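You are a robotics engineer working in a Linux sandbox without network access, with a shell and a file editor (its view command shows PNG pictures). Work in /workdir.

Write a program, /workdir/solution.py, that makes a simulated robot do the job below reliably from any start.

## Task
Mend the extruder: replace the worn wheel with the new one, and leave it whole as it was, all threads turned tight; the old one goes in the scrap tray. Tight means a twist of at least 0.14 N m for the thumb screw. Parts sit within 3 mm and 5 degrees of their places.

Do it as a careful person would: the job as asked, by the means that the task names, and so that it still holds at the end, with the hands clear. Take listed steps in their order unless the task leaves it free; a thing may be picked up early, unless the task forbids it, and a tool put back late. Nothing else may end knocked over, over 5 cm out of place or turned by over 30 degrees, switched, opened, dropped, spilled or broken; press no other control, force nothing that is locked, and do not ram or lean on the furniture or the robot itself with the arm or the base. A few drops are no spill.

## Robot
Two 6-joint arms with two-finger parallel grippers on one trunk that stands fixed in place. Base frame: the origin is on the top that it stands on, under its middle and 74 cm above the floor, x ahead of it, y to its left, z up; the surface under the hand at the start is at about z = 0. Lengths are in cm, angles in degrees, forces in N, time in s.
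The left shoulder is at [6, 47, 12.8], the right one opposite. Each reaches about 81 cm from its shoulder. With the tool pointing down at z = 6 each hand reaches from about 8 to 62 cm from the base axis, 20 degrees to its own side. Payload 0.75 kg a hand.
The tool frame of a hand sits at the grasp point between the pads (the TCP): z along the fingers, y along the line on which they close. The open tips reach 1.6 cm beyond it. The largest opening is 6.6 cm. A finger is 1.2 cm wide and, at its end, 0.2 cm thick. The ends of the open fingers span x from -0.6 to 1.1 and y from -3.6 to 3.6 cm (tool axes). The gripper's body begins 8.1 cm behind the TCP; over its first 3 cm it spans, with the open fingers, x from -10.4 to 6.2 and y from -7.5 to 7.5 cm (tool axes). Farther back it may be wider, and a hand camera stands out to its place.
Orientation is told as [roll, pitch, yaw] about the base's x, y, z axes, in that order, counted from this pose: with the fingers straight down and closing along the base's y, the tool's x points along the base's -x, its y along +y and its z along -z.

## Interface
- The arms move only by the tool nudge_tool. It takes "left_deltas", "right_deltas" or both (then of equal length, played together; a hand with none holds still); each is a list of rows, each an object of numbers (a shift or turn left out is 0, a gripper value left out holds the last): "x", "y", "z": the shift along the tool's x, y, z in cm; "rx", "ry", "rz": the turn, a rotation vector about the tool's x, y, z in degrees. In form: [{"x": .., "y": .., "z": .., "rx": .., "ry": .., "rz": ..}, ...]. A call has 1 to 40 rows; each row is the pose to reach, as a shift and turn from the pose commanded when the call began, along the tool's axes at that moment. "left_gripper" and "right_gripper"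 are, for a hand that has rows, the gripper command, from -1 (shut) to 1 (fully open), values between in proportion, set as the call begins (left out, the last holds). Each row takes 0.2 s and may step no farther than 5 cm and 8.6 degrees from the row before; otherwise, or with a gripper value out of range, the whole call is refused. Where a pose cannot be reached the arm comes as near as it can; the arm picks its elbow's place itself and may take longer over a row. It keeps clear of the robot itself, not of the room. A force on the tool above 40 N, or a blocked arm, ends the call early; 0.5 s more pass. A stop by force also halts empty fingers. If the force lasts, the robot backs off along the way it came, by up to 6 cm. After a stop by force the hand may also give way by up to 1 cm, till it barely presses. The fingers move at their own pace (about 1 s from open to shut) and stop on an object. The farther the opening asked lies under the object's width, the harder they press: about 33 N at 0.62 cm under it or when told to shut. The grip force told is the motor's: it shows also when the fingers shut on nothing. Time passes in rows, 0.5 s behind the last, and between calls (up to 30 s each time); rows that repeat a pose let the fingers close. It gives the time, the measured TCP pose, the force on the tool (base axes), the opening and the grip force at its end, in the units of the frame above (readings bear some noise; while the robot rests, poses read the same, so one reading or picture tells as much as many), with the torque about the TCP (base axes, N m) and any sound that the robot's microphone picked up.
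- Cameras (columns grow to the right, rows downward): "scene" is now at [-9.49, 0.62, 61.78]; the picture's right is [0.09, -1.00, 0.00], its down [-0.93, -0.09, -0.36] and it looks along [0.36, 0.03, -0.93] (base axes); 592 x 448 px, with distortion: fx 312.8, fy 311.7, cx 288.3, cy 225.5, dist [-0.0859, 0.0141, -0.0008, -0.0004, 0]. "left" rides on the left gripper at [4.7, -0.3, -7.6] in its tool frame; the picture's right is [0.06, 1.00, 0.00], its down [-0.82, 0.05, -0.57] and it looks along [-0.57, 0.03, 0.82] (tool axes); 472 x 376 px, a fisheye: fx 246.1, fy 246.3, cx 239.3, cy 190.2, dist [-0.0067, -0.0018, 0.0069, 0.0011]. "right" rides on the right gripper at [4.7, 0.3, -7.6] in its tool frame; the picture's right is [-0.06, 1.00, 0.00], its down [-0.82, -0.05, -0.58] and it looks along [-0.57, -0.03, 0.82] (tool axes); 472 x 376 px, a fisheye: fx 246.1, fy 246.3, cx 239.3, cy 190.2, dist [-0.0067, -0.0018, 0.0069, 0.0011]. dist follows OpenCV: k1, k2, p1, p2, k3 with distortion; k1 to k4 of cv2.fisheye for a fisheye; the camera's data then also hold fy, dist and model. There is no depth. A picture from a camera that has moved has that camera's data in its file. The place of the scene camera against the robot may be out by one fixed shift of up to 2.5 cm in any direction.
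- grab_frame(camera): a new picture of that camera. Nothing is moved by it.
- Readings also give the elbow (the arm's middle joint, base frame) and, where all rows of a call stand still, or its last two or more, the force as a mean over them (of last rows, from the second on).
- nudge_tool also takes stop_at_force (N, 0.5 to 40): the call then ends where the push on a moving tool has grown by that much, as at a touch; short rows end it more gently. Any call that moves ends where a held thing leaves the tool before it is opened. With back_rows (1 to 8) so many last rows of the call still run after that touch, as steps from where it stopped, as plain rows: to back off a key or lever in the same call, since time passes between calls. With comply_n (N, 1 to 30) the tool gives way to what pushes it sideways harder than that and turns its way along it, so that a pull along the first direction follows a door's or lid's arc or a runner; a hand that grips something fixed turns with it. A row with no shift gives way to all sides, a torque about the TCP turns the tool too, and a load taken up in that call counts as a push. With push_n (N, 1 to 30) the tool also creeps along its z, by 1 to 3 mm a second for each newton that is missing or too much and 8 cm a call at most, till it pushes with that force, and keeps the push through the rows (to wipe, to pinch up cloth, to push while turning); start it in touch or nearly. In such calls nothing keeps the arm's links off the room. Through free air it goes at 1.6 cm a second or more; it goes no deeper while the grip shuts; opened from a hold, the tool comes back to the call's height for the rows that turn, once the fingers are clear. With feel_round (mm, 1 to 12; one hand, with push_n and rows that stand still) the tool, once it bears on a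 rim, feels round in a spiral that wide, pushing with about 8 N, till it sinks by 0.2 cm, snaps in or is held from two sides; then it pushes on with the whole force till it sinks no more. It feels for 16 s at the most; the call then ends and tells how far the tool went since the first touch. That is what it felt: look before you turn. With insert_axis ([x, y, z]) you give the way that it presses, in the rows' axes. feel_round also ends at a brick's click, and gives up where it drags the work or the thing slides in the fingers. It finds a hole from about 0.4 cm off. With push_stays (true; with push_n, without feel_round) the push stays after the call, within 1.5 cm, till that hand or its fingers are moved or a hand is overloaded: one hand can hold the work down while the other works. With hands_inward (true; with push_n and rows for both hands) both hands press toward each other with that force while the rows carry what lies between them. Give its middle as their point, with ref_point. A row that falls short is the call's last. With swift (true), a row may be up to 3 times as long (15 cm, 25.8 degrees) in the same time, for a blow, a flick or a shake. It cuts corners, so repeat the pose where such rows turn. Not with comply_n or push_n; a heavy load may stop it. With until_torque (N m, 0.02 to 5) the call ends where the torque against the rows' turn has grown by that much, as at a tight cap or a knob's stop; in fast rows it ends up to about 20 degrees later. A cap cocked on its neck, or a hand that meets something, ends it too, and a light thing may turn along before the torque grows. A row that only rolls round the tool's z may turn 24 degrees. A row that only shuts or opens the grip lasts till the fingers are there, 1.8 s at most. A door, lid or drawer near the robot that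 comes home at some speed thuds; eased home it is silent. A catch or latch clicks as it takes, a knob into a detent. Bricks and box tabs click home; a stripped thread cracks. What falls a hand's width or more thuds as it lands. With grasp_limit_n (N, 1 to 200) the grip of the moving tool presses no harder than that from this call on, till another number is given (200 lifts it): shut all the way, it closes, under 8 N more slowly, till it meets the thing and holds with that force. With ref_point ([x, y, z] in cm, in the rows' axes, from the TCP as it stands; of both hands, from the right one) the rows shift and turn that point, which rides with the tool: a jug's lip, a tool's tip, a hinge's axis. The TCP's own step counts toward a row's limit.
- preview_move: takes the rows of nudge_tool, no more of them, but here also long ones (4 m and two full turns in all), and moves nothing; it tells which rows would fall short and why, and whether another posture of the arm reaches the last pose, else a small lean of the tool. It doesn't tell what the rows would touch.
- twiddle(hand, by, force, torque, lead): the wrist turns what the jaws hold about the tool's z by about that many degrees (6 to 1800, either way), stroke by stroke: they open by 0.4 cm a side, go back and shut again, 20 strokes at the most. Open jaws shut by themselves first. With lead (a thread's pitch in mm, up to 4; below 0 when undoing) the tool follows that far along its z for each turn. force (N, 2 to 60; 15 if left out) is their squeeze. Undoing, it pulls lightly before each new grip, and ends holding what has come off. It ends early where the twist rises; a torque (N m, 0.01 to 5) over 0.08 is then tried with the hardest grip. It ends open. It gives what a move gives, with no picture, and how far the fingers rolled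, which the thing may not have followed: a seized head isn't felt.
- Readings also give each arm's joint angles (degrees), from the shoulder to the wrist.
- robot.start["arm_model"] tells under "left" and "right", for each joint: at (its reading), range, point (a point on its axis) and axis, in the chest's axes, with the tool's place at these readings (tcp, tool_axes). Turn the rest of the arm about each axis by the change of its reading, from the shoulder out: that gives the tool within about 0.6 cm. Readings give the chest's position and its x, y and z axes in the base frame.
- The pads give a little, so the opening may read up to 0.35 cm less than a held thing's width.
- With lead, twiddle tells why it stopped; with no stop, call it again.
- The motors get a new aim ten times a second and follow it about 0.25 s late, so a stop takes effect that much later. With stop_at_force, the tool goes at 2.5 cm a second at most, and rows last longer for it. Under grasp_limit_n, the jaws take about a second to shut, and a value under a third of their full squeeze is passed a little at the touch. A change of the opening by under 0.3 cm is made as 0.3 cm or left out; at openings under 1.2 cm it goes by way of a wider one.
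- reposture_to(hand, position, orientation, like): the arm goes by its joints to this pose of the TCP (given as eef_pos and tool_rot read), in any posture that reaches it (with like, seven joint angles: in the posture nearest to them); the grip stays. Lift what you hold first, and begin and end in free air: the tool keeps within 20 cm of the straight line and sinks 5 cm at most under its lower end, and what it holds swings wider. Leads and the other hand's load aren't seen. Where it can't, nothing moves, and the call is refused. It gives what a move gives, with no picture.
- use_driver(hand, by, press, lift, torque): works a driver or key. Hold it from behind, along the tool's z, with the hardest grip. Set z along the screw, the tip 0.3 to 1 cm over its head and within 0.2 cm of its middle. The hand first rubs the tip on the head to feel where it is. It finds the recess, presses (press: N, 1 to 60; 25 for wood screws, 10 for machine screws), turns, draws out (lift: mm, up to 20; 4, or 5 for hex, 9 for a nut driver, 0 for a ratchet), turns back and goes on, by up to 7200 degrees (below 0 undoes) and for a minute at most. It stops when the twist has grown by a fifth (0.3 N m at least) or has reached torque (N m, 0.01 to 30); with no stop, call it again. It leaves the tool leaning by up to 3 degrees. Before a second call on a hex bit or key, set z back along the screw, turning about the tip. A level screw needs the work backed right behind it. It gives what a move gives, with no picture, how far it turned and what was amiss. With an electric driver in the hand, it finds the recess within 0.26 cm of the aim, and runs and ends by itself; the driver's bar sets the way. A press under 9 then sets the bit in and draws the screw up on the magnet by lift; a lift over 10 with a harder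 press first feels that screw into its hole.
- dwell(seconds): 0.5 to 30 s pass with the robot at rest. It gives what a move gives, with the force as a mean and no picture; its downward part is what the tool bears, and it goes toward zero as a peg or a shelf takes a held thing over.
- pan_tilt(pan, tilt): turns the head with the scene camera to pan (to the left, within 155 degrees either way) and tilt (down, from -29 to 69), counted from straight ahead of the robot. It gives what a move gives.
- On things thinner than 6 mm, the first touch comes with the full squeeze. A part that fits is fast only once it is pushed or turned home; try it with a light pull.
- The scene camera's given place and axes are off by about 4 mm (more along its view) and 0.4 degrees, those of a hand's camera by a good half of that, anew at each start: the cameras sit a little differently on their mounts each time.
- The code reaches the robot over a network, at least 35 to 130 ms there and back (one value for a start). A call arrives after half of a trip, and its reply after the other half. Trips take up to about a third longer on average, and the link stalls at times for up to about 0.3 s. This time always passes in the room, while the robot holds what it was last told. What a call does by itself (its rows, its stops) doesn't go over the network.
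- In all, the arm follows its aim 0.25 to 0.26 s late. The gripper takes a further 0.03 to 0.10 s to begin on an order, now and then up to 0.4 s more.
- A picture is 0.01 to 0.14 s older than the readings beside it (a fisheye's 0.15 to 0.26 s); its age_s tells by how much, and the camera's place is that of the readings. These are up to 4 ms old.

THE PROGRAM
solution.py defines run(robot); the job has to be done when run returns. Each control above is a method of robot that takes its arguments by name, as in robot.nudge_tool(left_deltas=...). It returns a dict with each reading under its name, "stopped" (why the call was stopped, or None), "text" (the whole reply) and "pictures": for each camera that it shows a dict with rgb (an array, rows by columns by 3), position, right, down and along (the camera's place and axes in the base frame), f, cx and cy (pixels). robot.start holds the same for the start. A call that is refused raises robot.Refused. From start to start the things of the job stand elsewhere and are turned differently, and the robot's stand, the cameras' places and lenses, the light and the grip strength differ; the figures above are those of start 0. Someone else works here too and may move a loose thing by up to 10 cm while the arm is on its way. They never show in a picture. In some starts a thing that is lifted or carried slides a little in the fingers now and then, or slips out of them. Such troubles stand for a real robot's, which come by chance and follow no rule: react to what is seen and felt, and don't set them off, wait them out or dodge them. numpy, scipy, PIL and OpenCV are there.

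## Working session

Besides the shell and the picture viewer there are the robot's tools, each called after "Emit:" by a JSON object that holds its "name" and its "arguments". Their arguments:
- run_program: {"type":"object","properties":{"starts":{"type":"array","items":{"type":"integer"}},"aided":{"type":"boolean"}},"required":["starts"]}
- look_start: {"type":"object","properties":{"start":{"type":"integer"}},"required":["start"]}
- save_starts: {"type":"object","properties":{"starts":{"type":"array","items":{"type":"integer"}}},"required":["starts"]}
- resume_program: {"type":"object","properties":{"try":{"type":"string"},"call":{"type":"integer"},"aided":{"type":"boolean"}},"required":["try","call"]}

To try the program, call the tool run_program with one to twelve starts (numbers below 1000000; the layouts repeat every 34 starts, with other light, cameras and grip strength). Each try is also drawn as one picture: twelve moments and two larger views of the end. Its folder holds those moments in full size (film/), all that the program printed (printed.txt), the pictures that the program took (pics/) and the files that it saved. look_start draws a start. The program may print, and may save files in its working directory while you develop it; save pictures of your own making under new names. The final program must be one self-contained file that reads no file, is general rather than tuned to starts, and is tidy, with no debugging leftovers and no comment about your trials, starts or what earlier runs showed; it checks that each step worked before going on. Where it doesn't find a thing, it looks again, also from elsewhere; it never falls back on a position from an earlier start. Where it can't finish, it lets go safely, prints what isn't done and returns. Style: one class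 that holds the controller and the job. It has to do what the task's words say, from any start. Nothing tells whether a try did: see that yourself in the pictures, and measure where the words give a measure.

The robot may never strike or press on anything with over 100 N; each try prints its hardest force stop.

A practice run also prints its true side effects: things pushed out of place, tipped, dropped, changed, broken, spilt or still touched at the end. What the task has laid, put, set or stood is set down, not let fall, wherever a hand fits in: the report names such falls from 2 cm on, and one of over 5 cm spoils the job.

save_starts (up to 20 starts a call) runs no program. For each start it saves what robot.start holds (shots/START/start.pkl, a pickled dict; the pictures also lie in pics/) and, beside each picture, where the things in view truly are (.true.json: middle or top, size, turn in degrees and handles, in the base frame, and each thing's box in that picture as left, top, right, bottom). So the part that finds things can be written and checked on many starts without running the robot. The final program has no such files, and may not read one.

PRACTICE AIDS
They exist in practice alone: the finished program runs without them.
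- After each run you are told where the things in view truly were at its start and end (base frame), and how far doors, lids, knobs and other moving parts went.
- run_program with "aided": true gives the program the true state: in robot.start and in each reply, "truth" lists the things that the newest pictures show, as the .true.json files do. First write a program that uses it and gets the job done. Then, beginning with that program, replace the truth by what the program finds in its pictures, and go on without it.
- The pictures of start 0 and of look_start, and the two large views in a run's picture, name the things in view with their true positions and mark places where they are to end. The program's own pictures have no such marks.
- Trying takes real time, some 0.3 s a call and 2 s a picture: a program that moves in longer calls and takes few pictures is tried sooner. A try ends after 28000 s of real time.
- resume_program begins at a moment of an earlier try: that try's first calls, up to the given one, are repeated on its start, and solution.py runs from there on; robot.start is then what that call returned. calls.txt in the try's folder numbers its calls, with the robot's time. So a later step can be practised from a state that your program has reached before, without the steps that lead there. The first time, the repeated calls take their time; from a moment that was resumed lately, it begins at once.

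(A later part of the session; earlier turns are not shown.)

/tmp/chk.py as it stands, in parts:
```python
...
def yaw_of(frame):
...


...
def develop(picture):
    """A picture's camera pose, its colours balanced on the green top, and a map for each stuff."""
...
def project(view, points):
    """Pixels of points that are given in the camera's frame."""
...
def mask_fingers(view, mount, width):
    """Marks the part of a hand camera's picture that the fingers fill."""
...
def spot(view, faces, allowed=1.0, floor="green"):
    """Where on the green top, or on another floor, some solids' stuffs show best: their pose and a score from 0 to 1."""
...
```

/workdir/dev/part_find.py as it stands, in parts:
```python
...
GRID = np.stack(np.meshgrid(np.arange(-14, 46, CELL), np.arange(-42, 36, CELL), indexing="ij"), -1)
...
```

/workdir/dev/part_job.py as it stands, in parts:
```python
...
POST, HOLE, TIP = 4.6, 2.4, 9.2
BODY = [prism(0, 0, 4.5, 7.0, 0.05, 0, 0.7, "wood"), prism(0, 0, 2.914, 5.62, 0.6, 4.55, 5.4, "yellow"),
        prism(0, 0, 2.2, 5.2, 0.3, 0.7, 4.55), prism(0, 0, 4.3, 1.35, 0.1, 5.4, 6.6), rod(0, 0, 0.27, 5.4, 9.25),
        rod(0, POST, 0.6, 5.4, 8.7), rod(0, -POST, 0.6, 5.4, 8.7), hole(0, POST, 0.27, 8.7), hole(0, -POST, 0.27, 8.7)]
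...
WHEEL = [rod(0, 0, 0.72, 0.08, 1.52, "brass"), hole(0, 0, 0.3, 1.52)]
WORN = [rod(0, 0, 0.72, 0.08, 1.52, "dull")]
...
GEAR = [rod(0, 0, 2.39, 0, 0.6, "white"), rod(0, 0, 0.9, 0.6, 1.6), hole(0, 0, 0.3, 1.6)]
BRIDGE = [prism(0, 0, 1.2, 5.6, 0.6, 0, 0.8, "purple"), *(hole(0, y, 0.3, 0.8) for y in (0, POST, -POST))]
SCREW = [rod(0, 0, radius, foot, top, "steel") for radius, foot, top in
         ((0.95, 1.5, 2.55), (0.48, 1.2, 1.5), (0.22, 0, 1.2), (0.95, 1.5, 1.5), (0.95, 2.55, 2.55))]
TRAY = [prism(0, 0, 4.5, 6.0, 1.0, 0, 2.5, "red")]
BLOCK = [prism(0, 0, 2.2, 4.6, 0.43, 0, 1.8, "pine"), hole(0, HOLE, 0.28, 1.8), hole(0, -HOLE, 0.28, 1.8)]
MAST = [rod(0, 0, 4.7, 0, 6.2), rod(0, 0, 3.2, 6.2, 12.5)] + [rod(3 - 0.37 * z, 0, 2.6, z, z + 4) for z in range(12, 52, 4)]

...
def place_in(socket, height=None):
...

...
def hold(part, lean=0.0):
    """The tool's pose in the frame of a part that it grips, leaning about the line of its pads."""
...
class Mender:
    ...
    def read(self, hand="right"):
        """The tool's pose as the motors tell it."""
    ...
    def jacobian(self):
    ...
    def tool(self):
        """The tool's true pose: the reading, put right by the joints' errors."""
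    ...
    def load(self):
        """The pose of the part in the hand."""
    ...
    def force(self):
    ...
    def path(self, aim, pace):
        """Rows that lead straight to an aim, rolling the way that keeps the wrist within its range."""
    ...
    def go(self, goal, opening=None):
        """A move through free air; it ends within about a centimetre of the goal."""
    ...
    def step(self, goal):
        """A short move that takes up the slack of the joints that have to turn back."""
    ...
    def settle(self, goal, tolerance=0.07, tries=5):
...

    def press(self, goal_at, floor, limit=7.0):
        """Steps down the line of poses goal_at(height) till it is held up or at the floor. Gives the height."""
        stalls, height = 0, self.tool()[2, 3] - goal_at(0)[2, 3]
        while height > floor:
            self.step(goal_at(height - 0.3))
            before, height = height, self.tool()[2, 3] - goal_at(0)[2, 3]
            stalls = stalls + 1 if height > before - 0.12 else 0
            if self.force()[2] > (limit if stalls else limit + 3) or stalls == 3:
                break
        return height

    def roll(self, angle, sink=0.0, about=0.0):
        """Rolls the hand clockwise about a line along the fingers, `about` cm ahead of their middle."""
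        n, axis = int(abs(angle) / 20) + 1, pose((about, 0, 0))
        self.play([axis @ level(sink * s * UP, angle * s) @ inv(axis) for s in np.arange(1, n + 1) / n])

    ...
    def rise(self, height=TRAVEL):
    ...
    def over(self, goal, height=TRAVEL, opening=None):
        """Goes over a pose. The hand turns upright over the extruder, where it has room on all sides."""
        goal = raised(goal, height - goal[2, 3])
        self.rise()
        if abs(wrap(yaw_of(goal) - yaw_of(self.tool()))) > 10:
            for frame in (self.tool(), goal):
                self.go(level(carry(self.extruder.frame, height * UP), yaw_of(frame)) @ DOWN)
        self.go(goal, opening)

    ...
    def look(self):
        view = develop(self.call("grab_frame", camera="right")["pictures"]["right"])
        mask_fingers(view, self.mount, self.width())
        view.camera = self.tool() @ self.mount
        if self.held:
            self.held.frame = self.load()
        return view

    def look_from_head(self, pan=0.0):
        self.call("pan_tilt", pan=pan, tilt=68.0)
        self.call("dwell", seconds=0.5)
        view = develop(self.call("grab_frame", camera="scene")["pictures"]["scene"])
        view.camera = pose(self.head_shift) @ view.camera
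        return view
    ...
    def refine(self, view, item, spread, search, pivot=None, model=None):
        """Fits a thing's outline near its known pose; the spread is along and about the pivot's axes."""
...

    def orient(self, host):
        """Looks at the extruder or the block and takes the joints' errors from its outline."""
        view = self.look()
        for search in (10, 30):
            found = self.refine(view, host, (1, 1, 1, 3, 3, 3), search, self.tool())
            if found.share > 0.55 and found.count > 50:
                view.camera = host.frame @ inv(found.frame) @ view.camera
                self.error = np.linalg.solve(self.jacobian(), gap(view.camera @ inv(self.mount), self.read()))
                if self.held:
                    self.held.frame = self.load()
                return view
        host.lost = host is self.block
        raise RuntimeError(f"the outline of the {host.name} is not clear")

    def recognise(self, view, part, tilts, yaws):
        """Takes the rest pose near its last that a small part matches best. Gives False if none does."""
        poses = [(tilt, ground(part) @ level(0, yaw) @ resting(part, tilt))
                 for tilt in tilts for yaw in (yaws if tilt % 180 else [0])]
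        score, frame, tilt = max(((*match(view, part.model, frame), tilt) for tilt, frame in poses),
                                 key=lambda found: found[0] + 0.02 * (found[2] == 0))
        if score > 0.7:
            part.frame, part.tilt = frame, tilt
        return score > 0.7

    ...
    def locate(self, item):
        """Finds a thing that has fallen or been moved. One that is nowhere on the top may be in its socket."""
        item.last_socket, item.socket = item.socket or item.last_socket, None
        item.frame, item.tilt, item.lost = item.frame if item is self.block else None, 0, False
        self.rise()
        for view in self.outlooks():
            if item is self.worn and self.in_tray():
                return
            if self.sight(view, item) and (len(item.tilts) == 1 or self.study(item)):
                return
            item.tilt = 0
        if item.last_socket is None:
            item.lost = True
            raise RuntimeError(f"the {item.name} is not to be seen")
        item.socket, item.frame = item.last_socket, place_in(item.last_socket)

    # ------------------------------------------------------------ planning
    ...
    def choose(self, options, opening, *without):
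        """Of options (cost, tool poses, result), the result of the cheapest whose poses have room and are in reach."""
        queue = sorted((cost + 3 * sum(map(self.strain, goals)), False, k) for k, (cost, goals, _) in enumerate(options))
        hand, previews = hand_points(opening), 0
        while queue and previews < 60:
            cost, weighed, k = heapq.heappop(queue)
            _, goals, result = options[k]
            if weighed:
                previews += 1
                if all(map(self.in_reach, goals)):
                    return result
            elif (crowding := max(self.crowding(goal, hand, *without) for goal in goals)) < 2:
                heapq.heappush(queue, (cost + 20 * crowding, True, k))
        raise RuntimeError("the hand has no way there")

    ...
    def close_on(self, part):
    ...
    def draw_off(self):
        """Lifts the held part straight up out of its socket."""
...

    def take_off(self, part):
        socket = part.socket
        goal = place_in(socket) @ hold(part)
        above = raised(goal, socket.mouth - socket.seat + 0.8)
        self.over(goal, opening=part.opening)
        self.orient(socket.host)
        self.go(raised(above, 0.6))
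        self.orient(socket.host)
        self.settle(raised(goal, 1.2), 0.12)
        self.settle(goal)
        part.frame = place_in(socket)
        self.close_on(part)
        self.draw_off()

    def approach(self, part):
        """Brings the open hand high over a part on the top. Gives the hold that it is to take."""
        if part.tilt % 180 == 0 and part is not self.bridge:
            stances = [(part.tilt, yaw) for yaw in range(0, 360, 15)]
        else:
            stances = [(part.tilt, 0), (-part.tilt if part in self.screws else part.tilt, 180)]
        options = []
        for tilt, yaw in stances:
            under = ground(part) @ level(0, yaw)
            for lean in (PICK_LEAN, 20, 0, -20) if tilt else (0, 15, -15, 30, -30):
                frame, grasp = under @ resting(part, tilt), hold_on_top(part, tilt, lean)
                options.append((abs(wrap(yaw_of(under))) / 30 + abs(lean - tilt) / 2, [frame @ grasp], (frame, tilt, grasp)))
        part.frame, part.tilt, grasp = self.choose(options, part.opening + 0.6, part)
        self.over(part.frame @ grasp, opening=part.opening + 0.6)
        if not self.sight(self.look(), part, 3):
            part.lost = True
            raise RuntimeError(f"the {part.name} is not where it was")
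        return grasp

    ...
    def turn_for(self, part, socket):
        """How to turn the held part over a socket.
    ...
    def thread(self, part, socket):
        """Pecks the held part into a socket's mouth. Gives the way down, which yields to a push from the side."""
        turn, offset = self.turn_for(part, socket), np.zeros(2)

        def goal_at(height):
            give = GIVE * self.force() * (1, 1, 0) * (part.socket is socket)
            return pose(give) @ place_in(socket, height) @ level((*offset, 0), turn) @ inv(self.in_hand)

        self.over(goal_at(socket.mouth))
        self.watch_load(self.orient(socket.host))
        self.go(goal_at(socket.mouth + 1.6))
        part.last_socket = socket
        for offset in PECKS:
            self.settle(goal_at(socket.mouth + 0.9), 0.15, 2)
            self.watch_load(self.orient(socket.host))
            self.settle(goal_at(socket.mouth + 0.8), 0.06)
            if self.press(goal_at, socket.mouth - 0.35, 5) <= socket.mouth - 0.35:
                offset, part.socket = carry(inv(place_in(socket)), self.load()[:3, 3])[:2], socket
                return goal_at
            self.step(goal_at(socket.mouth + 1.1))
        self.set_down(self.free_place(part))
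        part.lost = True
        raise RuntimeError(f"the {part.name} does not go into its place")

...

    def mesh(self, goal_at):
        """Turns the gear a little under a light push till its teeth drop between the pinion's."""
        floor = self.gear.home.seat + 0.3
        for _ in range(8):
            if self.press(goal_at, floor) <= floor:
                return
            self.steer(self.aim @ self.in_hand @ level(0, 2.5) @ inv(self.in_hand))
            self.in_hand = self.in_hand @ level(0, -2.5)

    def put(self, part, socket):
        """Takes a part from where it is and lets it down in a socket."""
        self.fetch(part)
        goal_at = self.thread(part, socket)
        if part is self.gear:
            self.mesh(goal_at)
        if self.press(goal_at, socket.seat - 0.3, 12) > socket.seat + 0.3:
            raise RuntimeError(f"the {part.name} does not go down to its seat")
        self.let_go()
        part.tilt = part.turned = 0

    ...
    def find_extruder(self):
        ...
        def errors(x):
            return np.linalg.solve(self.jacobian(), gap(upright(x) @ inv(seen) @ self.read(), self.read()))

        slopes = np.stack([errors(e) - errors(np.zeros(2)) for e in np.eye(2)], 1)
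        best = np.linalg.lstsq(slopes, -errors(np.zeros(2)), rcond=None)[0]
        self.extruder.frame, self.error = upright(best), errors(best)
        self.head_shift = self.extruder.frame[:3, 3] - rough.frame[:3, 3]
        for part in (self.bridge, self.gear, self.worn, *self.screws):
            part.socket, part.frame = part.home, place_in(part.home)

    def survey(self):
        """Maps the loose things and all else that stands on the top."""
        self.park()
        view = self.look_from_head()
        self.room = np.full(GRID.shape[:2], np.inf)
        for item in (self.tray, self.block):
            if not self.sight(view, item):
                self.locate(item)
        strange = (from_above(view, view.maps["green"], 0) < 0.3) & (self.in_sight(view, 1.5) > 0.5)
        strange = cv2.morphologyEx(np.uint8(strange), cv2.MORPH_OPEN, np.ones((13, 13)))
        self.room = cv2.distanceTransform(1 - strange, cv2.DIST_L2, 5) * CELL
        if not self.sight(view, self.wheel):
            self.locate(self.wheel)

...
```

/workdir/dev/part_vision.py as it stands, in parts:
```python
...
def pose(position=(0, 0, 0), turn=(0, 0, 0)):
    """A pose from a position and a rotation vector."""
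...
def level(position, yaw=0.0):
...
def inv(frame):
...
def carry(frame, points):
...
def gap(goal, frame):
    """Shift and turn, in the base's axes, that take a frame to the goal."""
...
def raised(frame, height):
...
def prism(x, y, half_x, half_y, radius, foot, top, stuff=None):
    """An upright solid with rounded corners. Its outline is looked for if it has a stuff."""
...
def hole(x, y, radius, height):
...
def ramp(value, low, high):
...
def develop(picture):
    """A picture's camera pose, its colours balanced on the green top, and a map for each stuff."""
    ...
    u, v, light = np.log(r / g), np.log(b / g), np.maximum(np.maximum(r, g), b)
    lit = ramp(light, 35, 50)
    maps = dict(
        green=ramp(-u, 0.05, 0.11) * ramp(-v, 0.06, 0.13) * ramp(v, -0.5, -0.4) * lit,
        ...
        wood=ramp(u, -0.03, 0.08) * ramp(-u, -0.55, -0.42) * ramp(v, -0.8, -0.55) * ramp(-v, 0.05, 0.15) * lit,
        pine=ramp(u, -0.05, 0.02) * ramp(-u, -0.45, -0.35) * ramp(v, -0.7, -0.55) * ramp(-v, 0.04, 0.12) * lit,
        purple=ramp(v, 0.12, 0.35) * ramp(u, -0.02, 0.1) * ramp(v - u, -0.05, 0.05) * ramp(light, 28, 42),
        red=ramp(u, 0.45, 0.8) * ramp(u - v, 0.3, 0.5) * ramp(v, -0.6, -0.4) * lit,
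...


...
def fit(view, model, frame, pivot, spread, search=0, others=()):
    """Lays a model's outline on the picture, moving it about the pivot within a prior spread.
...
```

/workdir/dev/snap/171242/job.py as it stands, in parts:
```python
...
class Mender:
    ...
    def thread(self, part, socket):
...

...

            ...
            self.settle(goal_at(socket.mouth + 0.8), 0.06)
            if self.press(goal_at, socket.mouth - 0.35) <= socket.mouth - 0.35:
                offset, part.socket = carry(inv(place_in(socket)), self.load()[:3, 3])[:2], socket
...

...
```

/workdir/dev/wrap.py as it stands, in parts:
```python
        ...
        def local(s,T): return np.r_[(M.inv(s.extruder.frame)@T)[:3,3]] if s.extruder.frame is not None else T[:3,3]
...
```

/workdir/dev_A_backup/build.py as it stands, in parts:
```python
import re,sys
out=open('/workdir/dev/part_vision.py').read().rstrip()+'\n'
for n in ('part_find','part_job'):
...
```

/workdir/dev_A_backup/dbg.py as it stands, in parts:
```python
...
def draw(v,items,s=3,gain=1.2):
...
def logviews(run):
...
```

View /workdir/runs/038_start17/film.png

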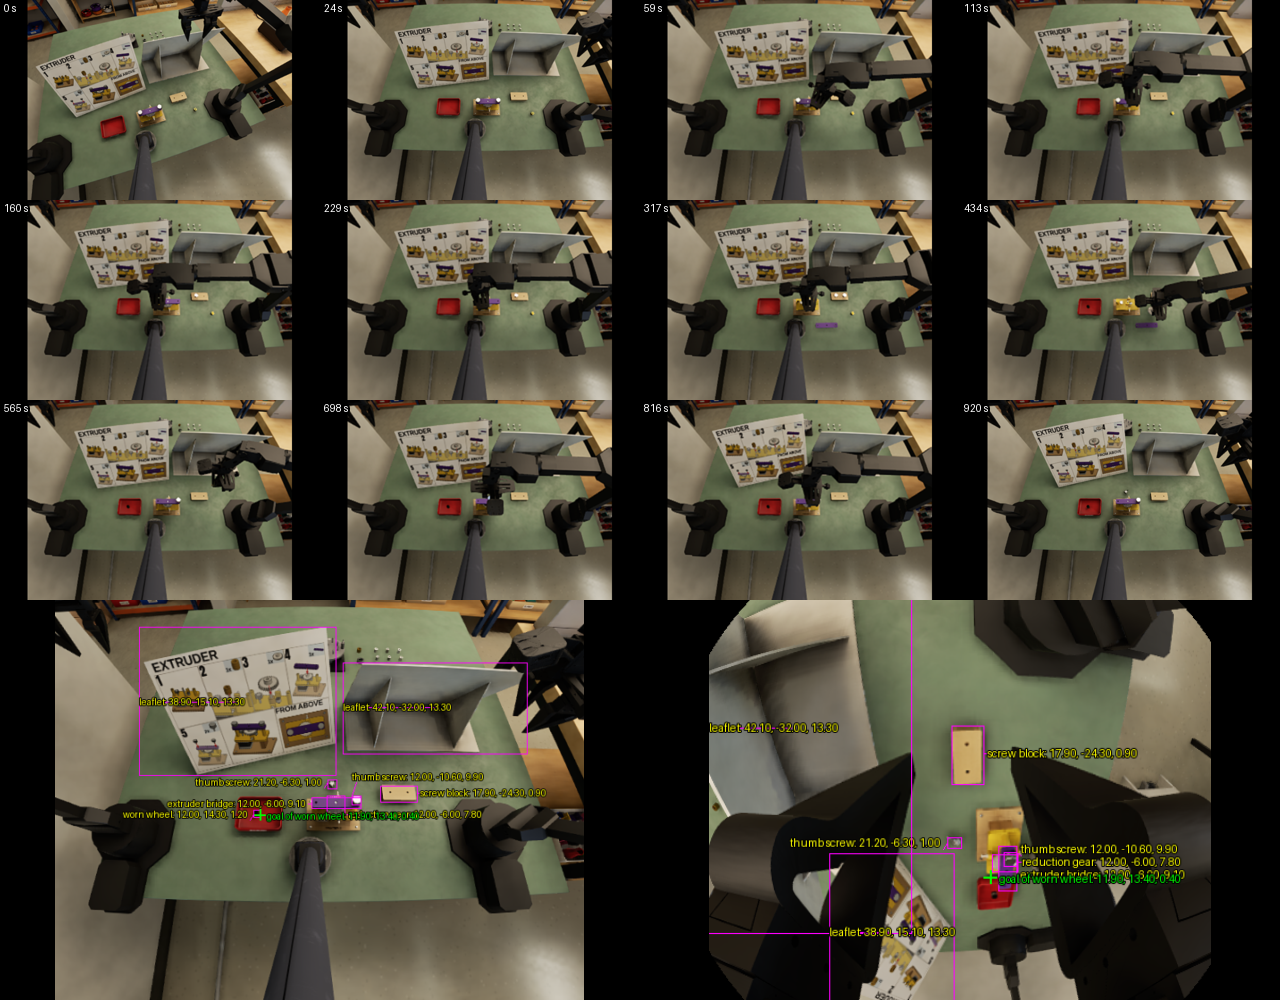

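```bash
cd /workdir/dev; cp part_job.py /tmp/part_job_038.py; cp part_vision.py /tmp/part_vision_038.py; python3 - <<'E'
def sub(t,a,b):
    assert t.count(a)==1,(t.count(a),a)
    return t.replace(a,b)
t=open('part_vision.py').read()
t=sub(t,"""        pine=ramp(u, -0.05, 0.02) * ramp(-u, -0.45, -0.35) * ramp(v, -0.7, -0.55) * ramp(-v, 0.04, 0.12) * lit,
""","""        pine=ramp(u, -0.05, 0.02) * ramp(-u, -0.45, -0.35) * ramp(v, -0.7, -0.55) * ramp(-v, 0.04, 0.12) * bright,
""")
t=sub(t,"    lit = ramp(light, 35, 50)\n","    lit, bright = ramp(light, 35, 50), ramp(light, 140, 175)\n")
open('part_vision.py','w').write(t)
t=open('part_job.py').read()
t=sub(t,"""BLOCK = [prism(0, 0, 2.2, 4.6, 0.43, 0, 1.8, "pine"), hole(0, HOLE, 0.28, 1.8), hole(0, -HOLE, 0.28, 1.8)]
""","""BLOCK = [prism(0, 0, 2.2, 4.6, 0.43, 1.8, 1.8, "pine"), prism(0, 0, 2.2, 4.6, 0.43, 0, 1.8),
         hole(0, HOLE, 0.28, 1.8), hole(0, -HOLE, 0.28, 1.8)]
""")
t=sub(t,t[t.index("    def press(self"):t.index("    def roll(self")],'''    def press(self, goal_at, floor, limit=5.0):
        """Steps down the line of poses goal_at(height) till it is held up or at the floor. Gives the height."""
        stalls, height = 0, self.tool()[2, 3] - goal_at(0)[2, 3]
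        while height > floor and stalls < 3 and self.force()[2] < (limit if stalls else limit + 3):
            stride = 0.15 if self.force()[2] > 4.5 else 0.3
            self.step(goal_at(height - stride))
            before, height = height, self.tool()[2, 3] - goal_at(0)[2, 3]
            stalls = stalls + 1 if height > before - 0.4 * stride else 0
        return height

''')
t=sub(t,t[t.index("    def orient(self"):t.index("    def recognise(self")],'''    def orient(self, host):
        """Looks at the extruder, whose outline tells the joints' errors, or at the block, which may have shifted."""
        view, loose = self.look(), host is self.block
        spread, pivot = ((1, 1, 1, 0, 0, 4), None) if loose else ((1, 1, 1, 3, 3, 3), self.tool())
        found = self.refine(view, host, spread, 10, pivot)
        if found.share < 0.85:
            found = max(found, self.refine(view, host, spread, 30, pivot), key=lambda other: other.count)
        if found.share < 0.55 or found.count < 30:
            host.lost = loose
            raise RuntimeError(f"the outline of the {host.name} is not clear")
        if loose:
            host.frame = found.frame
        else:
            view.camera = host.frame @ inv(found.frame) @ view.camera
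            self.error = np.linalg.solve(self.jacobian(), gap(view.camera @ inv(self.mount), self.read()))
        self.take_stock()
        return view

''')
t=sub(t,'''        view.camera = self.tool() @ self.mount
        if self.held:
            self.held.frame = self.load()
        return view
''','''        view.camera = self.tool() @ self.mount
        self.take_stock()
        return view

    def take_stock(self):
        """Brings up to date the poses of the parts in the hand and in sockets."""
        for item in self.things:
            if item is self.held or item.socket:
                item.frame = self.load() if item is self.held else place_in(item.socket)
''')
t=sub(t,'''                self.locate(item)
            elif item.socket:
                item.frame = place_in(item.socket)
''','''                self.locate(item)
''')
t=sub(t,"        item.socket, item.frame = item.last_socket, place_in(item.last_socket)\n","        item.socket = item.last_socket\n")
t=sub(t,"            part.socket, part.frame = part.home, place_in(part.home)\n","            part.socket = part.home\n        self.take_stock()\n")
t=sub(t,t[t.index("    def take_off(self"):t.index("    def approach(self")],'''    def take_off(self, part):
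        socket = part.socket
        self.over(place_in(socket) @ hold(part), opening=part.opening)
        self.orient(socket.host)
        self.go(place_in(socket, socket.mouth + 1.4) @ hold(part))
        self.orient(socket.host)
        self.settle(raised(part.frame @ hold(part), 1.2), 0.12)
        self.settle(part.frame @ hold(part))
        self.close_on(part)
        self.draw_off()

''')
t=sub(t,"for goal in goals)) < 2:","for goal in goals)) <= 1.5:")
t=sub(t,'''        turn, offset = self.turn_for(part, socket), np.zeros(2)
''','''        self.rise()
        turn, offset = level(0, self.turn_for(part, socket)), np.zeros(2)
''')
t=sub(t,"@ level((*offset, 0), turn) @ inv(self.in_hand)","@ turn @ pose((*offset, 0)) @ inv(self.in_hand)")
t=sub(t,"self.press(goal_at, socket.mouth - 0.35, 5)","self.press(goal_at, socket.mouth - 0.35)")
t=sub(t,"carry(inv(place_in(socket)), self.load()[:3, 3])[:2], socket","(inv(place_in(socket) @ turn) @ self.load())[:2, 3], socket")
t=sub(t,t[t.index("    def mesh(self"):t.index("    def put(self")],'''    def mesh(self, goal_at):
        """Lets the gear down, turning it on a little each time its teeth land on the pinion's."""
        floor = self.gear.home.seat + 0.3
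        for _ in range(14):
            height = self.press(goal_at, floor, 7)
            if height <= floor:
                return
            self.in_hand = self.in_hand @ level(0, -2.5)
            self.step(goal_at(height + 0.2))

''')
t=sub(t,"socket.seat - 0.3, 12)","socket.seat - 0.3, 10)")
open('part_job.py','w').write(t)
E
grep -n "block" part_job.py
```

```text
111:        self.tray, self.block = thing("tray", TRAY, 0.5), thing("screw block", BLOCK, 0.5)
118:                             stand=socket(self.block, -side * HOLE, 0.6, 1.8),
121:        self.things = [self.extruder, self.tray, self.block, self.bridge, self.gear, self.worn, self.wheel, *self.screws]
334:        """Looks at the extruder, whose outline tells the joints' errors, or at the block, which may have shifted."""
335:        view, loose = self.look(), host is self.block
424:        item.frame, item.tilt, item.lost = item.frame if item is self.block else None, 0, False
790:        for item in (self.tray, self.block):
```

```bash
cd /workdir; python3 - <<'E'
import re,glob,numpy as np
n=0;sh=[]
for f in sorted(glob.glob('runs/03[2-8]_start*/detail.txt')):
    st=[]
    for l in open(f):
        if '=====' in l: stage=l.split('=====')[1].strip()
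        m=re.search(r'orient extruder.*fit (\S+) (\d+)',l)
        if m: sh.append((float(m.group(1)),int(m.group(2)),f[5:16],l.split()[0]))
        m=re.search(r'step \[(.*?)\] miss \[(.*?)\] F \[(.*?)\]',l)
        if m: st.append((float(m.group(1).split()[2]),float(m.group(3).split()[2]))); continue
        m=re.search(r'press -> (\S+) floor (\S+)',l)
        if m:
            n+=1
            if any(F>=4.5 and z-st[-1][0]>0.25 for z,F in st): print(f[5:16],stage[:20].ljust(20),m.group(2),' '.join('%.2f:%d'%s for s in st))
        st=[]
print(n,len(sh)); print(sorted(sh)[:14]); print(sorted(sh,key=lambda s:s[1])[:8])
E
```

```text
032_start24 fit the new wheel    8.85 9.63:0 9.49:0 9.34:1 9.19:4 8.76:2
034_start10 take out the left sc 1.45 2.45:2 2.24:2 1.93:2 1.65:5 1.32:1
034_start16 fit the gear         8.85 9.97:0 9.72:0 9.49:1 9.21:0 9.04:5 8.67:2
034_start27 fit the gear         8.85 9.95:0 9.60:1 9.56:2 9.23:2 9.05:6 8.65:1
034_start3/ fit the right screw  9.15 9.97:0 9.65:2 9.41:5 8.99:1
034_start9/ fit the right screw  9.15 10.07:1 9.80:5 9.65:6 9.38:5 9.24:8 9.06:11
036_start26 fit the new wheel    8.85 9.93:0 9.78:2 9.69:2 9.41:5 9.03:3 8.69:1
036_start26 fit the new wheel    5.10 8.45:3 7.99:1 7.81:3 7.30:2 7.07:3 6.82:3 6.54:4 6.19:2 5.99:5 5.69:2 5.64:14
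036_start26 fit the gear         7.30 8.45:2 8.34:6 8.18:9 7.96:12
036_start27 fit the new wheel    8.85 9.72:1 9.35:2 9.20:4 9.04:8 8.56:3
036_start33 take out the left sc 1.45 2.34:2 2.03:3 1.82:2 1.57:5 1.22:2
036_start6/ fit the left screw   9.15 9.93:1 9.63:0 9.49:5 9.14:2
036_start9/ fit the gear         8.85 9.69:2 9.38:1 9.17:4 8.78:1
036_start9/ fit the right screw  9.15 9.88:1 9.68:2 9.47:4 9.13:1
037_start12 fit the bridge       8.85 9.94:2 9.60:1 9.30:0 9.11:8 8.79:6
037_start12 fit the left screw   9.15 10.05:0 9.69:2 9.59:1 9.52:4 8.92:0
037_start7/ fit the bridge       8.85 9.84:2 9.59:2 9.24:9 8.86:1 8.76:15
038_start13 fit the new wheel    8.85 9.90:1 9.65:2 9.29:2 9.08:5 8.68:3
038_start14 fit the bridge       8.85 9.70:0 9.73:0 9.34:0 9.26:0 9.09:5 8.71:10
038_start17 fit the right screw  9.15 9.91:2 9.57:1 9.34:7 8.83:3
038_start17 fit the left screw   -4.00 2.41:2 2.12:4 1.83:4 1.56:8 1.55:10
038_start4/ fit the right screw  9.15 9.97:1 9.66:2 9.38:5 9.09:1
038_start5/ fit the new wheel    8.85 10.01:1 9.88:2 9.48:2 9.27:1 9.10:5 8.63:1
038_start5/ fit the bridge       8.85 9.77:2 9.43:1 9.16:4 8.88:2 8.78:13
793 1201
[(0.66, 86, '034_start16', '382'), (0.66, 92, '034_start16', '386'), (0.68, 187, '033_start21', '154'), (0.69, 164, '033_start21', '156'), (0.72, 151, '038_start15', '269'), (0.73, 146, '034_start16', '338'), (0.74, 181, '034_start16', '297'), (0.76, 176, '034_start16', '300'), (0.76, 182, '034_start16', '195'), (0.77, 97, '034_start33', '137'), (0.77, 166, '034_start16', '341'), (0.78, 90, '038_start15', '173'), (0.78, 167, '034_start16', '352'), (0.79, 194, '034_start16', '218')]
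[(0.89, 80, '037_start8/', '501'), (0.66, 86, '034_start16', '382'), (0.97, 87, '037_start2/', '783'), (1.0, 90, '037_start4/', '511'), (0.78, 90, '038_start15', '173'), (0.97, 91, '037_start12', '428'), (0.66, 92, '034_start16', '386'), (0.99, 94, '037_start4/', '509')]
```

```bash
cd /workdir; sed -i 's/if found.share < 0.55 or found.count < 30:/if found.share < (0.7 if loose else 0.55) or found.count < 30:/' dev/part_job.py; cat > /tmp/ex.py <<'E'
import sys; sys.path.insert(0,'/workdir/dev')
from dbg import *
from part_job import *
ims=[]
for run,k in (('034_start16',382),('033_start21',154),('038_start15',269),('034_start16',195)):
    for i,v,o,l in logviews(run):
        if i==k:
            mask_fingers(v,l['mount'],o['right_gripper_width']); v.camera=l['tool']@l['mount']; local=inv(v.camera)
            M={'extruder bridge':BRIDGE,'bridge':BRIDGE,'gear':GEAR,'worn wheel':WORN,'new wheel':WHEEL,'left screw':SCREW,'right screw':SCREW}
            others=[(M[n],local@(f[0] if isinstance(f,tuple) else f)) for n,f in l.get('frames',{}).items() if n in M and (f[0] if isinstance(f,tuple) else f) is not None]
            f=fit(v,BODY,local@l['extruder'],local@l['tool'],(1,1,1,3,3,3),10,others); print(run,k,f.share,f.count)
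            im=draw(v,[(BODY,f.frame,others)],3); c=project(v,carry(f.frame,(0,0,3)))[0]*3
            ims.append(cv2.getRectSubPix(im,(760,640),(float(c[0]),float(c[1]))))
cv2.imwrite('/tmp/ex.png',np.vstack([np.hstack(ims[:2]),np.hstack(ims[2:])]))
E
python3 /tmp/ex.py
```

```text
034_start16 382 0.3875968992248062 100
033_start21 154 0.6750902527075813 187
038_start15 269 0.4827586206896552 98
034_start16 195 0.7541666666666667 181
```

View /tmp/ex.png

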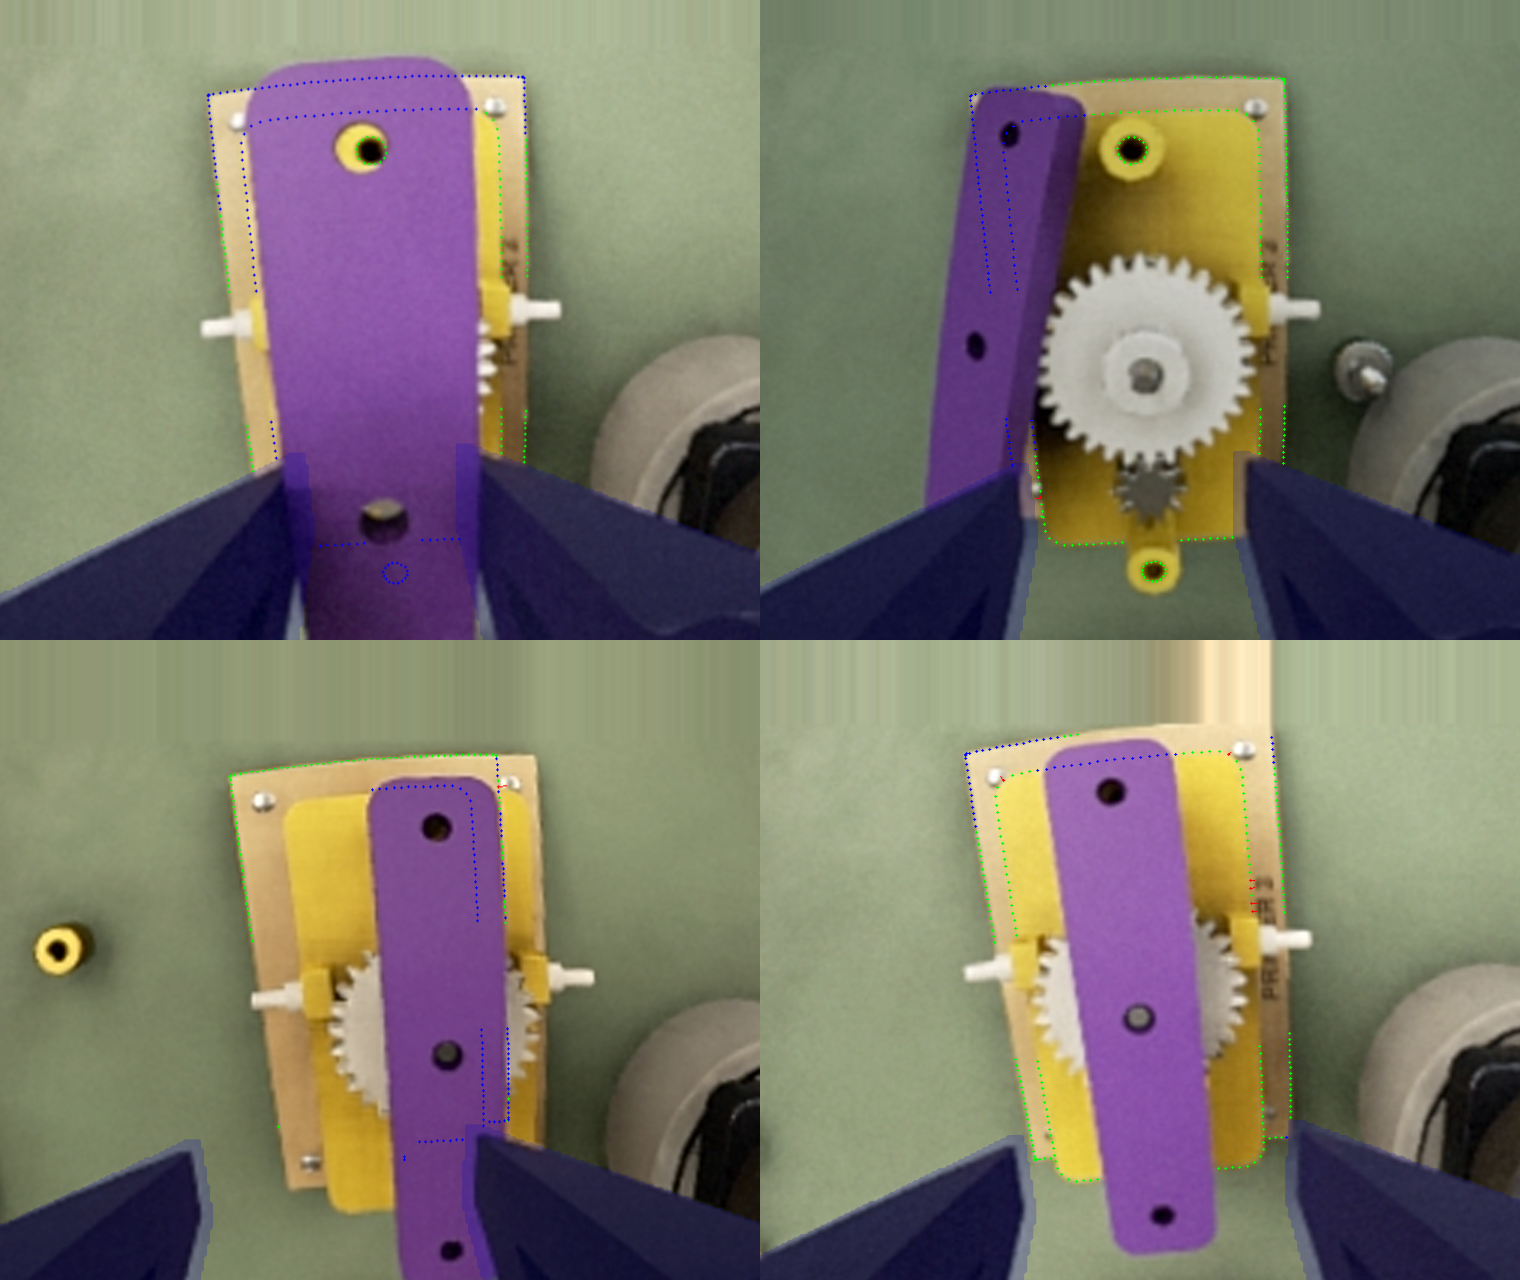

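```bash
cd /workdir; cat > /tmp/wood.py <<'E'
import sys,glob,re; sys.path.insert(0,'/workdir/dev')
from dbg import *
from part_job import *
M={'bridge':BRIDGE,'gear':GEAR,'worn wheel':WORN,'new wheel':WHEEL,'left screw':SCREW,'right screw':SCREW}
R={}
for d in sorted(glob.glob('runs/03[468]_start*')):
    run=d[5:]; ks=[int(l.split()[0]) for l in open(d+'/detail.txt') if 'orient extruder' in l][::5]
    L=pickle.load(open(d+'/log.pkl','rb')); S=[]
    for k in ks:
        l=L[k-1]; o=next(x['out'] for x in L[k-1::-1] if 'right_gripper_width' in x['out']); v=develop(l['pic'])
        mask_fingers(v,l['mount'],o['right_gripper_width']); v.camera=l['tool']@l['mount']; local=inv(v.camera)
        fr={n:(f[0] if isinstance(f,tuple) else f) for n,f in l.get('frames',{}).items()}
        if not fr: continue
        others=[(M[n],local@f) for n,f in fr.items() if n in M and f is not None]
        f=fit(v,BODY,local@l['extruder'],local@l['tool'],(1,1,1,3,3,3),16,others)
        r,g,b=cv2.split(cv2.GaussianBlur(v.rgb,(0,0),.6)+6); u,w,light=np.log(r/g),np.log(b/g),np.maximum(np.maximum(r,g),b)
        v.maps['wood']=np.float32(np.maximum(v.maps['wood'],ramp(light,200,225)*ramp(u,-.1,-.04)*ramp(w,-.8,-.55)*ramp(-w,0,.06)))
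        f2=fit(v,BODY,local@l['extruder'],local@l['tool'],(1,1,1,3,3,3),16,others)
        S.append((f.share,f2.share,np.linalg.norm((inv(f.frame)@local@l['tool'])[:3,3]-(inv(f2.frame)@local@l['tool'])[:3,3])))
    if S: S=np.array(S); print(run,len(S),'mean',S.mean(0),'min',S.min(0)[:2],'max move %.2f'%S[:,2].max())
E
python3 /tmp/wood.py; cat /tmp/t_survey.py | head -40
```

```text
034_start10 6 mean [0.98 0.99 0.  ] min [0.96 0.97] max move 0.00
034_start16 6 mean [0.69 0.75 0.  ] min [0. 0.] max move 0.01
034_start26 7 mean [0.9 0.9 0. ] min [0.52 0.52] max move 0.00
034_start27 5 mean [0.97 0.97 0.  ] min [0.94 0.94] max move 0.00
034_start3 6 mean [0.99 0.99 0.  ] min [0.98 0.98] max move 0.00
034_start33 4 mean [0.96 0.96 0.  ] min [0.9  0.91] max move 0.01
034_start6 6 mean [0.99 0.99 0.  ] min [0.98 0.98] max move 0.00
034_start9 7 mean [0.99 0.99 0.  ] min [0.98 0.98] max move 0.00
036_start26 7 mean [0.84 0.84 0.  ] min [0. 0.] max move 0.00
036_start27 6 mean [0.98 0.98 0.  ] min [0.95 0.95] max move 0.00
036_start31 6 mean [0.98 0.98 0.  ] min [0.96 0.96] max move 0.00
036_start33 7 mean [0.97 0.98 0.  ] min [0.93 0.93] max move 0.00
036_start6 7 mean [0.91 0.91 0.  ] min [0.58 0.6 ] max move 0.00
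036_start9 7 mean [0.98 0.98 0.  ] min [0.91 0.91] max move 0.00
038_start13 6 mean [0.99 0.99 0.  ] min [0.99 0.99] max move 0.00
038_start14 7 mean [0.97 0.97 0.  ] min [0.93 0.93] max move 0.00
038_start15 6 mean [0.94 0.94 0.  ] min [0.79 0.79] max move 0.00
038_start17 6 mean [0.98 0.98 0.  ] min [0.94 0.94] max move 0.00
038_start18 4 mean [0.98 0.98 0.  ] min [0.96 0.96] max move 0.00
038_start2 5 mean [0.98 0.98 0.  ] min [0.95 0.96] max move 0.00
038_start4 7 mean [0.9 0.9 0. ] min [0.42 0.42] max move 0.01
038_start5 6 mean [0.96 0.96 0.  ] min [0.84 0.84] max move 0.00
import sys,pickle,glob,numpy as np
sys.path.insert(0,'/workdir/dev')
import part_job as M
for f in sorted(glob.glob('/workdir/runs/035_*/log.pkl')):
    L=pickle.load(open(f,'rb'))
    sc=[l for l in L if l['name']=='grab_frame' and l['args']['camera']=='scene']
    st=pickle.load(open(f.replace('log.pkl','state_look_over_the_top.pkl'),'rb'))
    d=M.Mender.__new__(M.Mender); d.__dict__.update(st)
    l=sc[1]; view=M.develop(l['pic']); view.camera=M.pose(d.head_shift)@view.camera
    d.park=lambda:None; d.look_from_head=lambda:view; d.locate=lambda i:print('  LOCATE',i.name)
    d.survey()
    print(f.split('/')[-2],[(t.name,None if t.frame is None else (t.frame[:2,3]-d.extruder.frame[:2,3]+(12,-6)).round(1).tolist()) for t in (d.tray,d.block,d.wheel)])
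```

```bash
cd /workdir; sed -i "s/v.maps\['wood'\]=np.float32(.*/v.maps['wood']=np.float32(ramp(u,-.08,.02)*ramp(-u,-.55,-.42)*ramp(w,-.8,-.55)*ramp(-w,.02,.1)*ramp(light,35,50))/" /tmp/wood.py; python3 /tmp/wood.py > /tmp/wood.txt &
cat > /tmp/blkspot.py <<'E'
import sys,glob,json,pickle; sys.path.insert(0,'/workdir/dev')
from dbg import *
from part_job import *
OLD=[prism(0,0,2.2,4.6,.43,0,1.8,'pine')]
for d in sorted(glob.glob('runs/0[23]*_start*')):
    if d[5:8] not in('027','028','029','030','031','032','033','034','035','036','037','038'): continue
    try: L=pickle.load(open(d+'/log.pkl','rb'))
    except Exception as e: continue
    sc=[l for l in L if l['name']=='grab_frame' and l['args']['camera']=='scene' and 'pic' in l]
    out=[]
    for l in sc[1:]:
        v=develop(l['pic']); m=np.linalg.norm(GRID-(12,-6),axis=2)>10
        f=spot(v,BLOCK[:1],m); out.append('%.2f (%.0f %.0f) %.0f'%(f.score,*f.frame[:2,3],yaw_of(f.frame)))
    print(d[5:],*out,end=' | ')
E
python3 /tmp/blkspot.py; wait; echo; cat /tmp/wood.txt
```

```text
027_start2 0.83 (19 -23) 5 | 027_start3 0.85 (19 -25) 5 | 027_start4 0.84 (18 -26) -0 | 027_start5 0.87 (18 -23) -0 | 028_start10 0.81 (20 -24) -0 | 028_start11 0.87 (19 -24) -0 | 028_start12 0.82 (19 -23) -5 | 028_start13 0.87 (20 -25) -0 | 028_start14 0.87 (17 -26) -0 | 028_start15 0.85 (19 -25) -0 | 028_start16 0.54 (18 -24) 5 | 028_start2 0.83 (19 -23) 5 | 028_start6 0.88 (19 -24) -0 | 028_start7 0.86 (18 -25) -0 | 028_start8 0.87 (21 -24) 5 | 028_start9 0.86 (17 -24) -0 | 031_start1 0.86 (18 -26) -5 | 031_start5 0.87 (18 -23) -0 | 032_start1 0.86 (18 -26) -0 | 032_start22 0.87 (17 -24) -0 | 032_start24 0.84 (18 -23) 5 | 032_start33 0.85 (18 -23) -0 | 033_start10 0.77 (20 -24) -0 0.77 (20 -24) -0 | 033_start13 0.86 (20 -25) -0 0.86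 (20 -25) -0 | 033_start16 0.70 (17 -24) -5 0.69 (17 -24) -5 | 033_start17 0.86 (18 -24) -0 0.86 (18 -24) 5 | 033_start19 0.86 (18 -24) 5 0.84 (18 -24) -5 | 033_start2 0.83 (19 -23) 5 0.81 (19 -23) 5 | 033_start21 0.85 (20 -24) -5 0.85 (20 -24) -5 | 033_start26 0.84 (17 -25) -0 | 033_start4 0.84 (18 -26) -0 0.84 (18 -26) -0 | 033_start5 0.86 (18 -23) -0 0.83 (18 -23) -0 | 033_start8 0.86 (21 -24) 5 0.86 (21 -24) -5 | 033_start9 0.86 (17 -24) -0 | 034_start10 0.78 (20 -24) -0 | 034_start16 0.70 (18 -24) 5 | 034_start26 0.85 (17 -25) -0 | 034_start27 0.87 (20 -25) -0 | 034_start3 0.85 (19 -25) -0 | 034_start33 0.85 (18 -23) -0 | 034_start6 0.88 (19 -24) -0 | 034_start9 0.85 (17 -24) -0 | 035_start26 0.85 (17 -25) -0 0.85 (17 -25) -0 0.85 (17 -25) -0 0.85 (17 -25) -0 0.85 (17 -25) -0 0.85 (17 -25) -0 | 035_start27 0.87 (20 -25) -0 0.87 (20 -25) -0 0.87 (20 -25) -0 0.87 (20 -25) -0 0.87 (20 -25) -0 0.87 (20 -25) -0 | 035_start29 0.85 (21 -25) -0 0.85 (21 -25) -0 0.85 (21 -25) -0 0.85 (21 -25) -0 0.86 (21 -25) -0 0.85 (21 -25) -0 | 035_start30 0.69 (19 -25) 5 0.68 (19 -25) 5 0.70 (19 -25) 5 0.71 (19 -25) 5 0.70 (19 -25) 5 0.69 (19 -25) 5 | 035_start31 0.85 (19 -27) -0 0.85 (19 -27) -0 0.85 (19 -27) -0 0.85 (19 -27) -5 0.85 (19 -27) -5 0.85 (19 -27) -5 | 035_start33 0.86 (18 -23) -0 0.86 (18 -23) -0 0.86 (18 -23) -0 0.86 (18 -23) -0 0.86 (18 -23) -0 0.86 (18 -23) -0 | 035_start6 0.88 (19 -24) -0 0.88 (19 -24) -0 0.88 (19 -24) -0 0.88 (19 -24) -0 0.88 (19 -24) -0 0.88 (19 -24) -0 | 035_start9 0.87 (17 -24) -0 0.87 (17 -24) -0 0.87 (17 -24) -0 0.87 (17 -24) -0 0.87 (17 -24) -0 0.87 (17 -24) -0 | 036_start26 0.84 (17 -25) -0 | 036_start27 0.87 (20 -25) -0 | 036_start31 0.86 (19 -27) -0 | 036_start33 0.86 (18 -23) -0 | 036_start6 0.88 (19 -24) -0 | 036_start9 0.87 (17 -24) -0 | 037_start1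 0.86 (18 -26) -5 | 037_start11 0.87 (19 -24) -0 | 037_start12 0.82 (19 -23) -0 | 037_start2 0.83 (19 -23) 5 | 037_start4 0.84 (18 -26) -5 | 037_start5 0.86 (18 -23) -0 0.86 (18 -23) -0 0.87 (18 -23) -0 0.86 (18 -23) -0 0.87 (18 -23) -0 | 037_start7 0.85 (18 -25) 5 | 037_start8 0.86 (21 -24) 5 | 038_start13 0.87 (20 -25) -0 | 038_start14 0.86 (17 -26) -0 | 038_start15 0.86 (19 -25) -0 | 038_start17 0.85 (18 -24) -5 | 038_start18 0.89 (17 -24) -0 0.80 (17 -24) -0 0.80 (17 -24) -0 0.80 (17 -24) -0 0.80 (17 -24) -0 0.80 (17 -24) -0 | 038_start2 0.83 (19 -23) -0 0.74 (19 -23) -0 0.74 (19 -23) -0 0.74 (19 -23) -0 0.74 (19 -23) -0 0.74 (19 -23) -0 | 038_start4 0.84 (18 -26) -5 | 038_start5 0.87 (18 -23) -0 | 
034_start10 6 mean [0.98 0.98 0.  ] min [0.96 0.97] max move 0.00
034_start16 6 mean [0.69 0.82 0.  ] min [0. 0.] max move 0.01
034_start26 7 mean [0.9 0.9 0. ] min [0.52 0.53] max move 0.00
034_start27 5 mean [0.97 0.97 0.  ] min [0.94 0.94] max move 0.00
034_start3 6 mean [0.99 0.99 0.  ] min [0.98 0.99] max move 0.00
034_start33 4 mean [0.96 0.96 0.  ] min [0.9  0.91] max move 0.01
034_start6 6 mean [0.99 0.99 0.  ] min [0.98 0.98] max move 0.00
034_start9 7 mean [0.99 0.99 0.  ] min [0.98 0.98] max move 0.00
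036_start26 7 mean [0.84 0.84 0.  ] min [0. 0.] max move 0.00
036_start27 6 mean [0.98 0.98 0.  ] min [0.95 0.95] max move 0.00
036_start31 6 mean [0.98 0.98 0.  ] min [0.96 0.96] max move 0.00
036_start33 7 mean [0.97 0.98 0.  ] min [0.93 0.93] max move 0.00
036_start6 7 mean [0.91 0.92 0.  ] min [0.58 0.62] max move 0.00
036_start9 7 mean [0.98 0.98 0.  ] min [0.91 0.91] max move 0.00
038_start13 6 mean [0.99 0.99 0.  ] min [0.99 0.99] max move 0.00
038_start14 7 mean [0.97 0.97 0.  ] min [0.93 0.94] max move 0.00
038_start15 6 mean [0.94 0.95 0.  ] min [0.79 0.8 ] max move 0.00
038_start17 6 mean [0.98 0.98 0.  ] min [0.94 0.94] max move 0.00
038_start18 4 mean [0.98 0.98 0.  ] min [0.96 0.96] max move 0.00
038_start2 5 mean [0.98 0.98 0.  ] min [0.95 0.97] max move 0.00
038_start4 7 mean [0.9  0.92 0.01] min [0.42 0.53] max move 0.06
038_start5 6 mean [0.96 0.96 0.  ] min [0.84 0.84] max move 0.00
```

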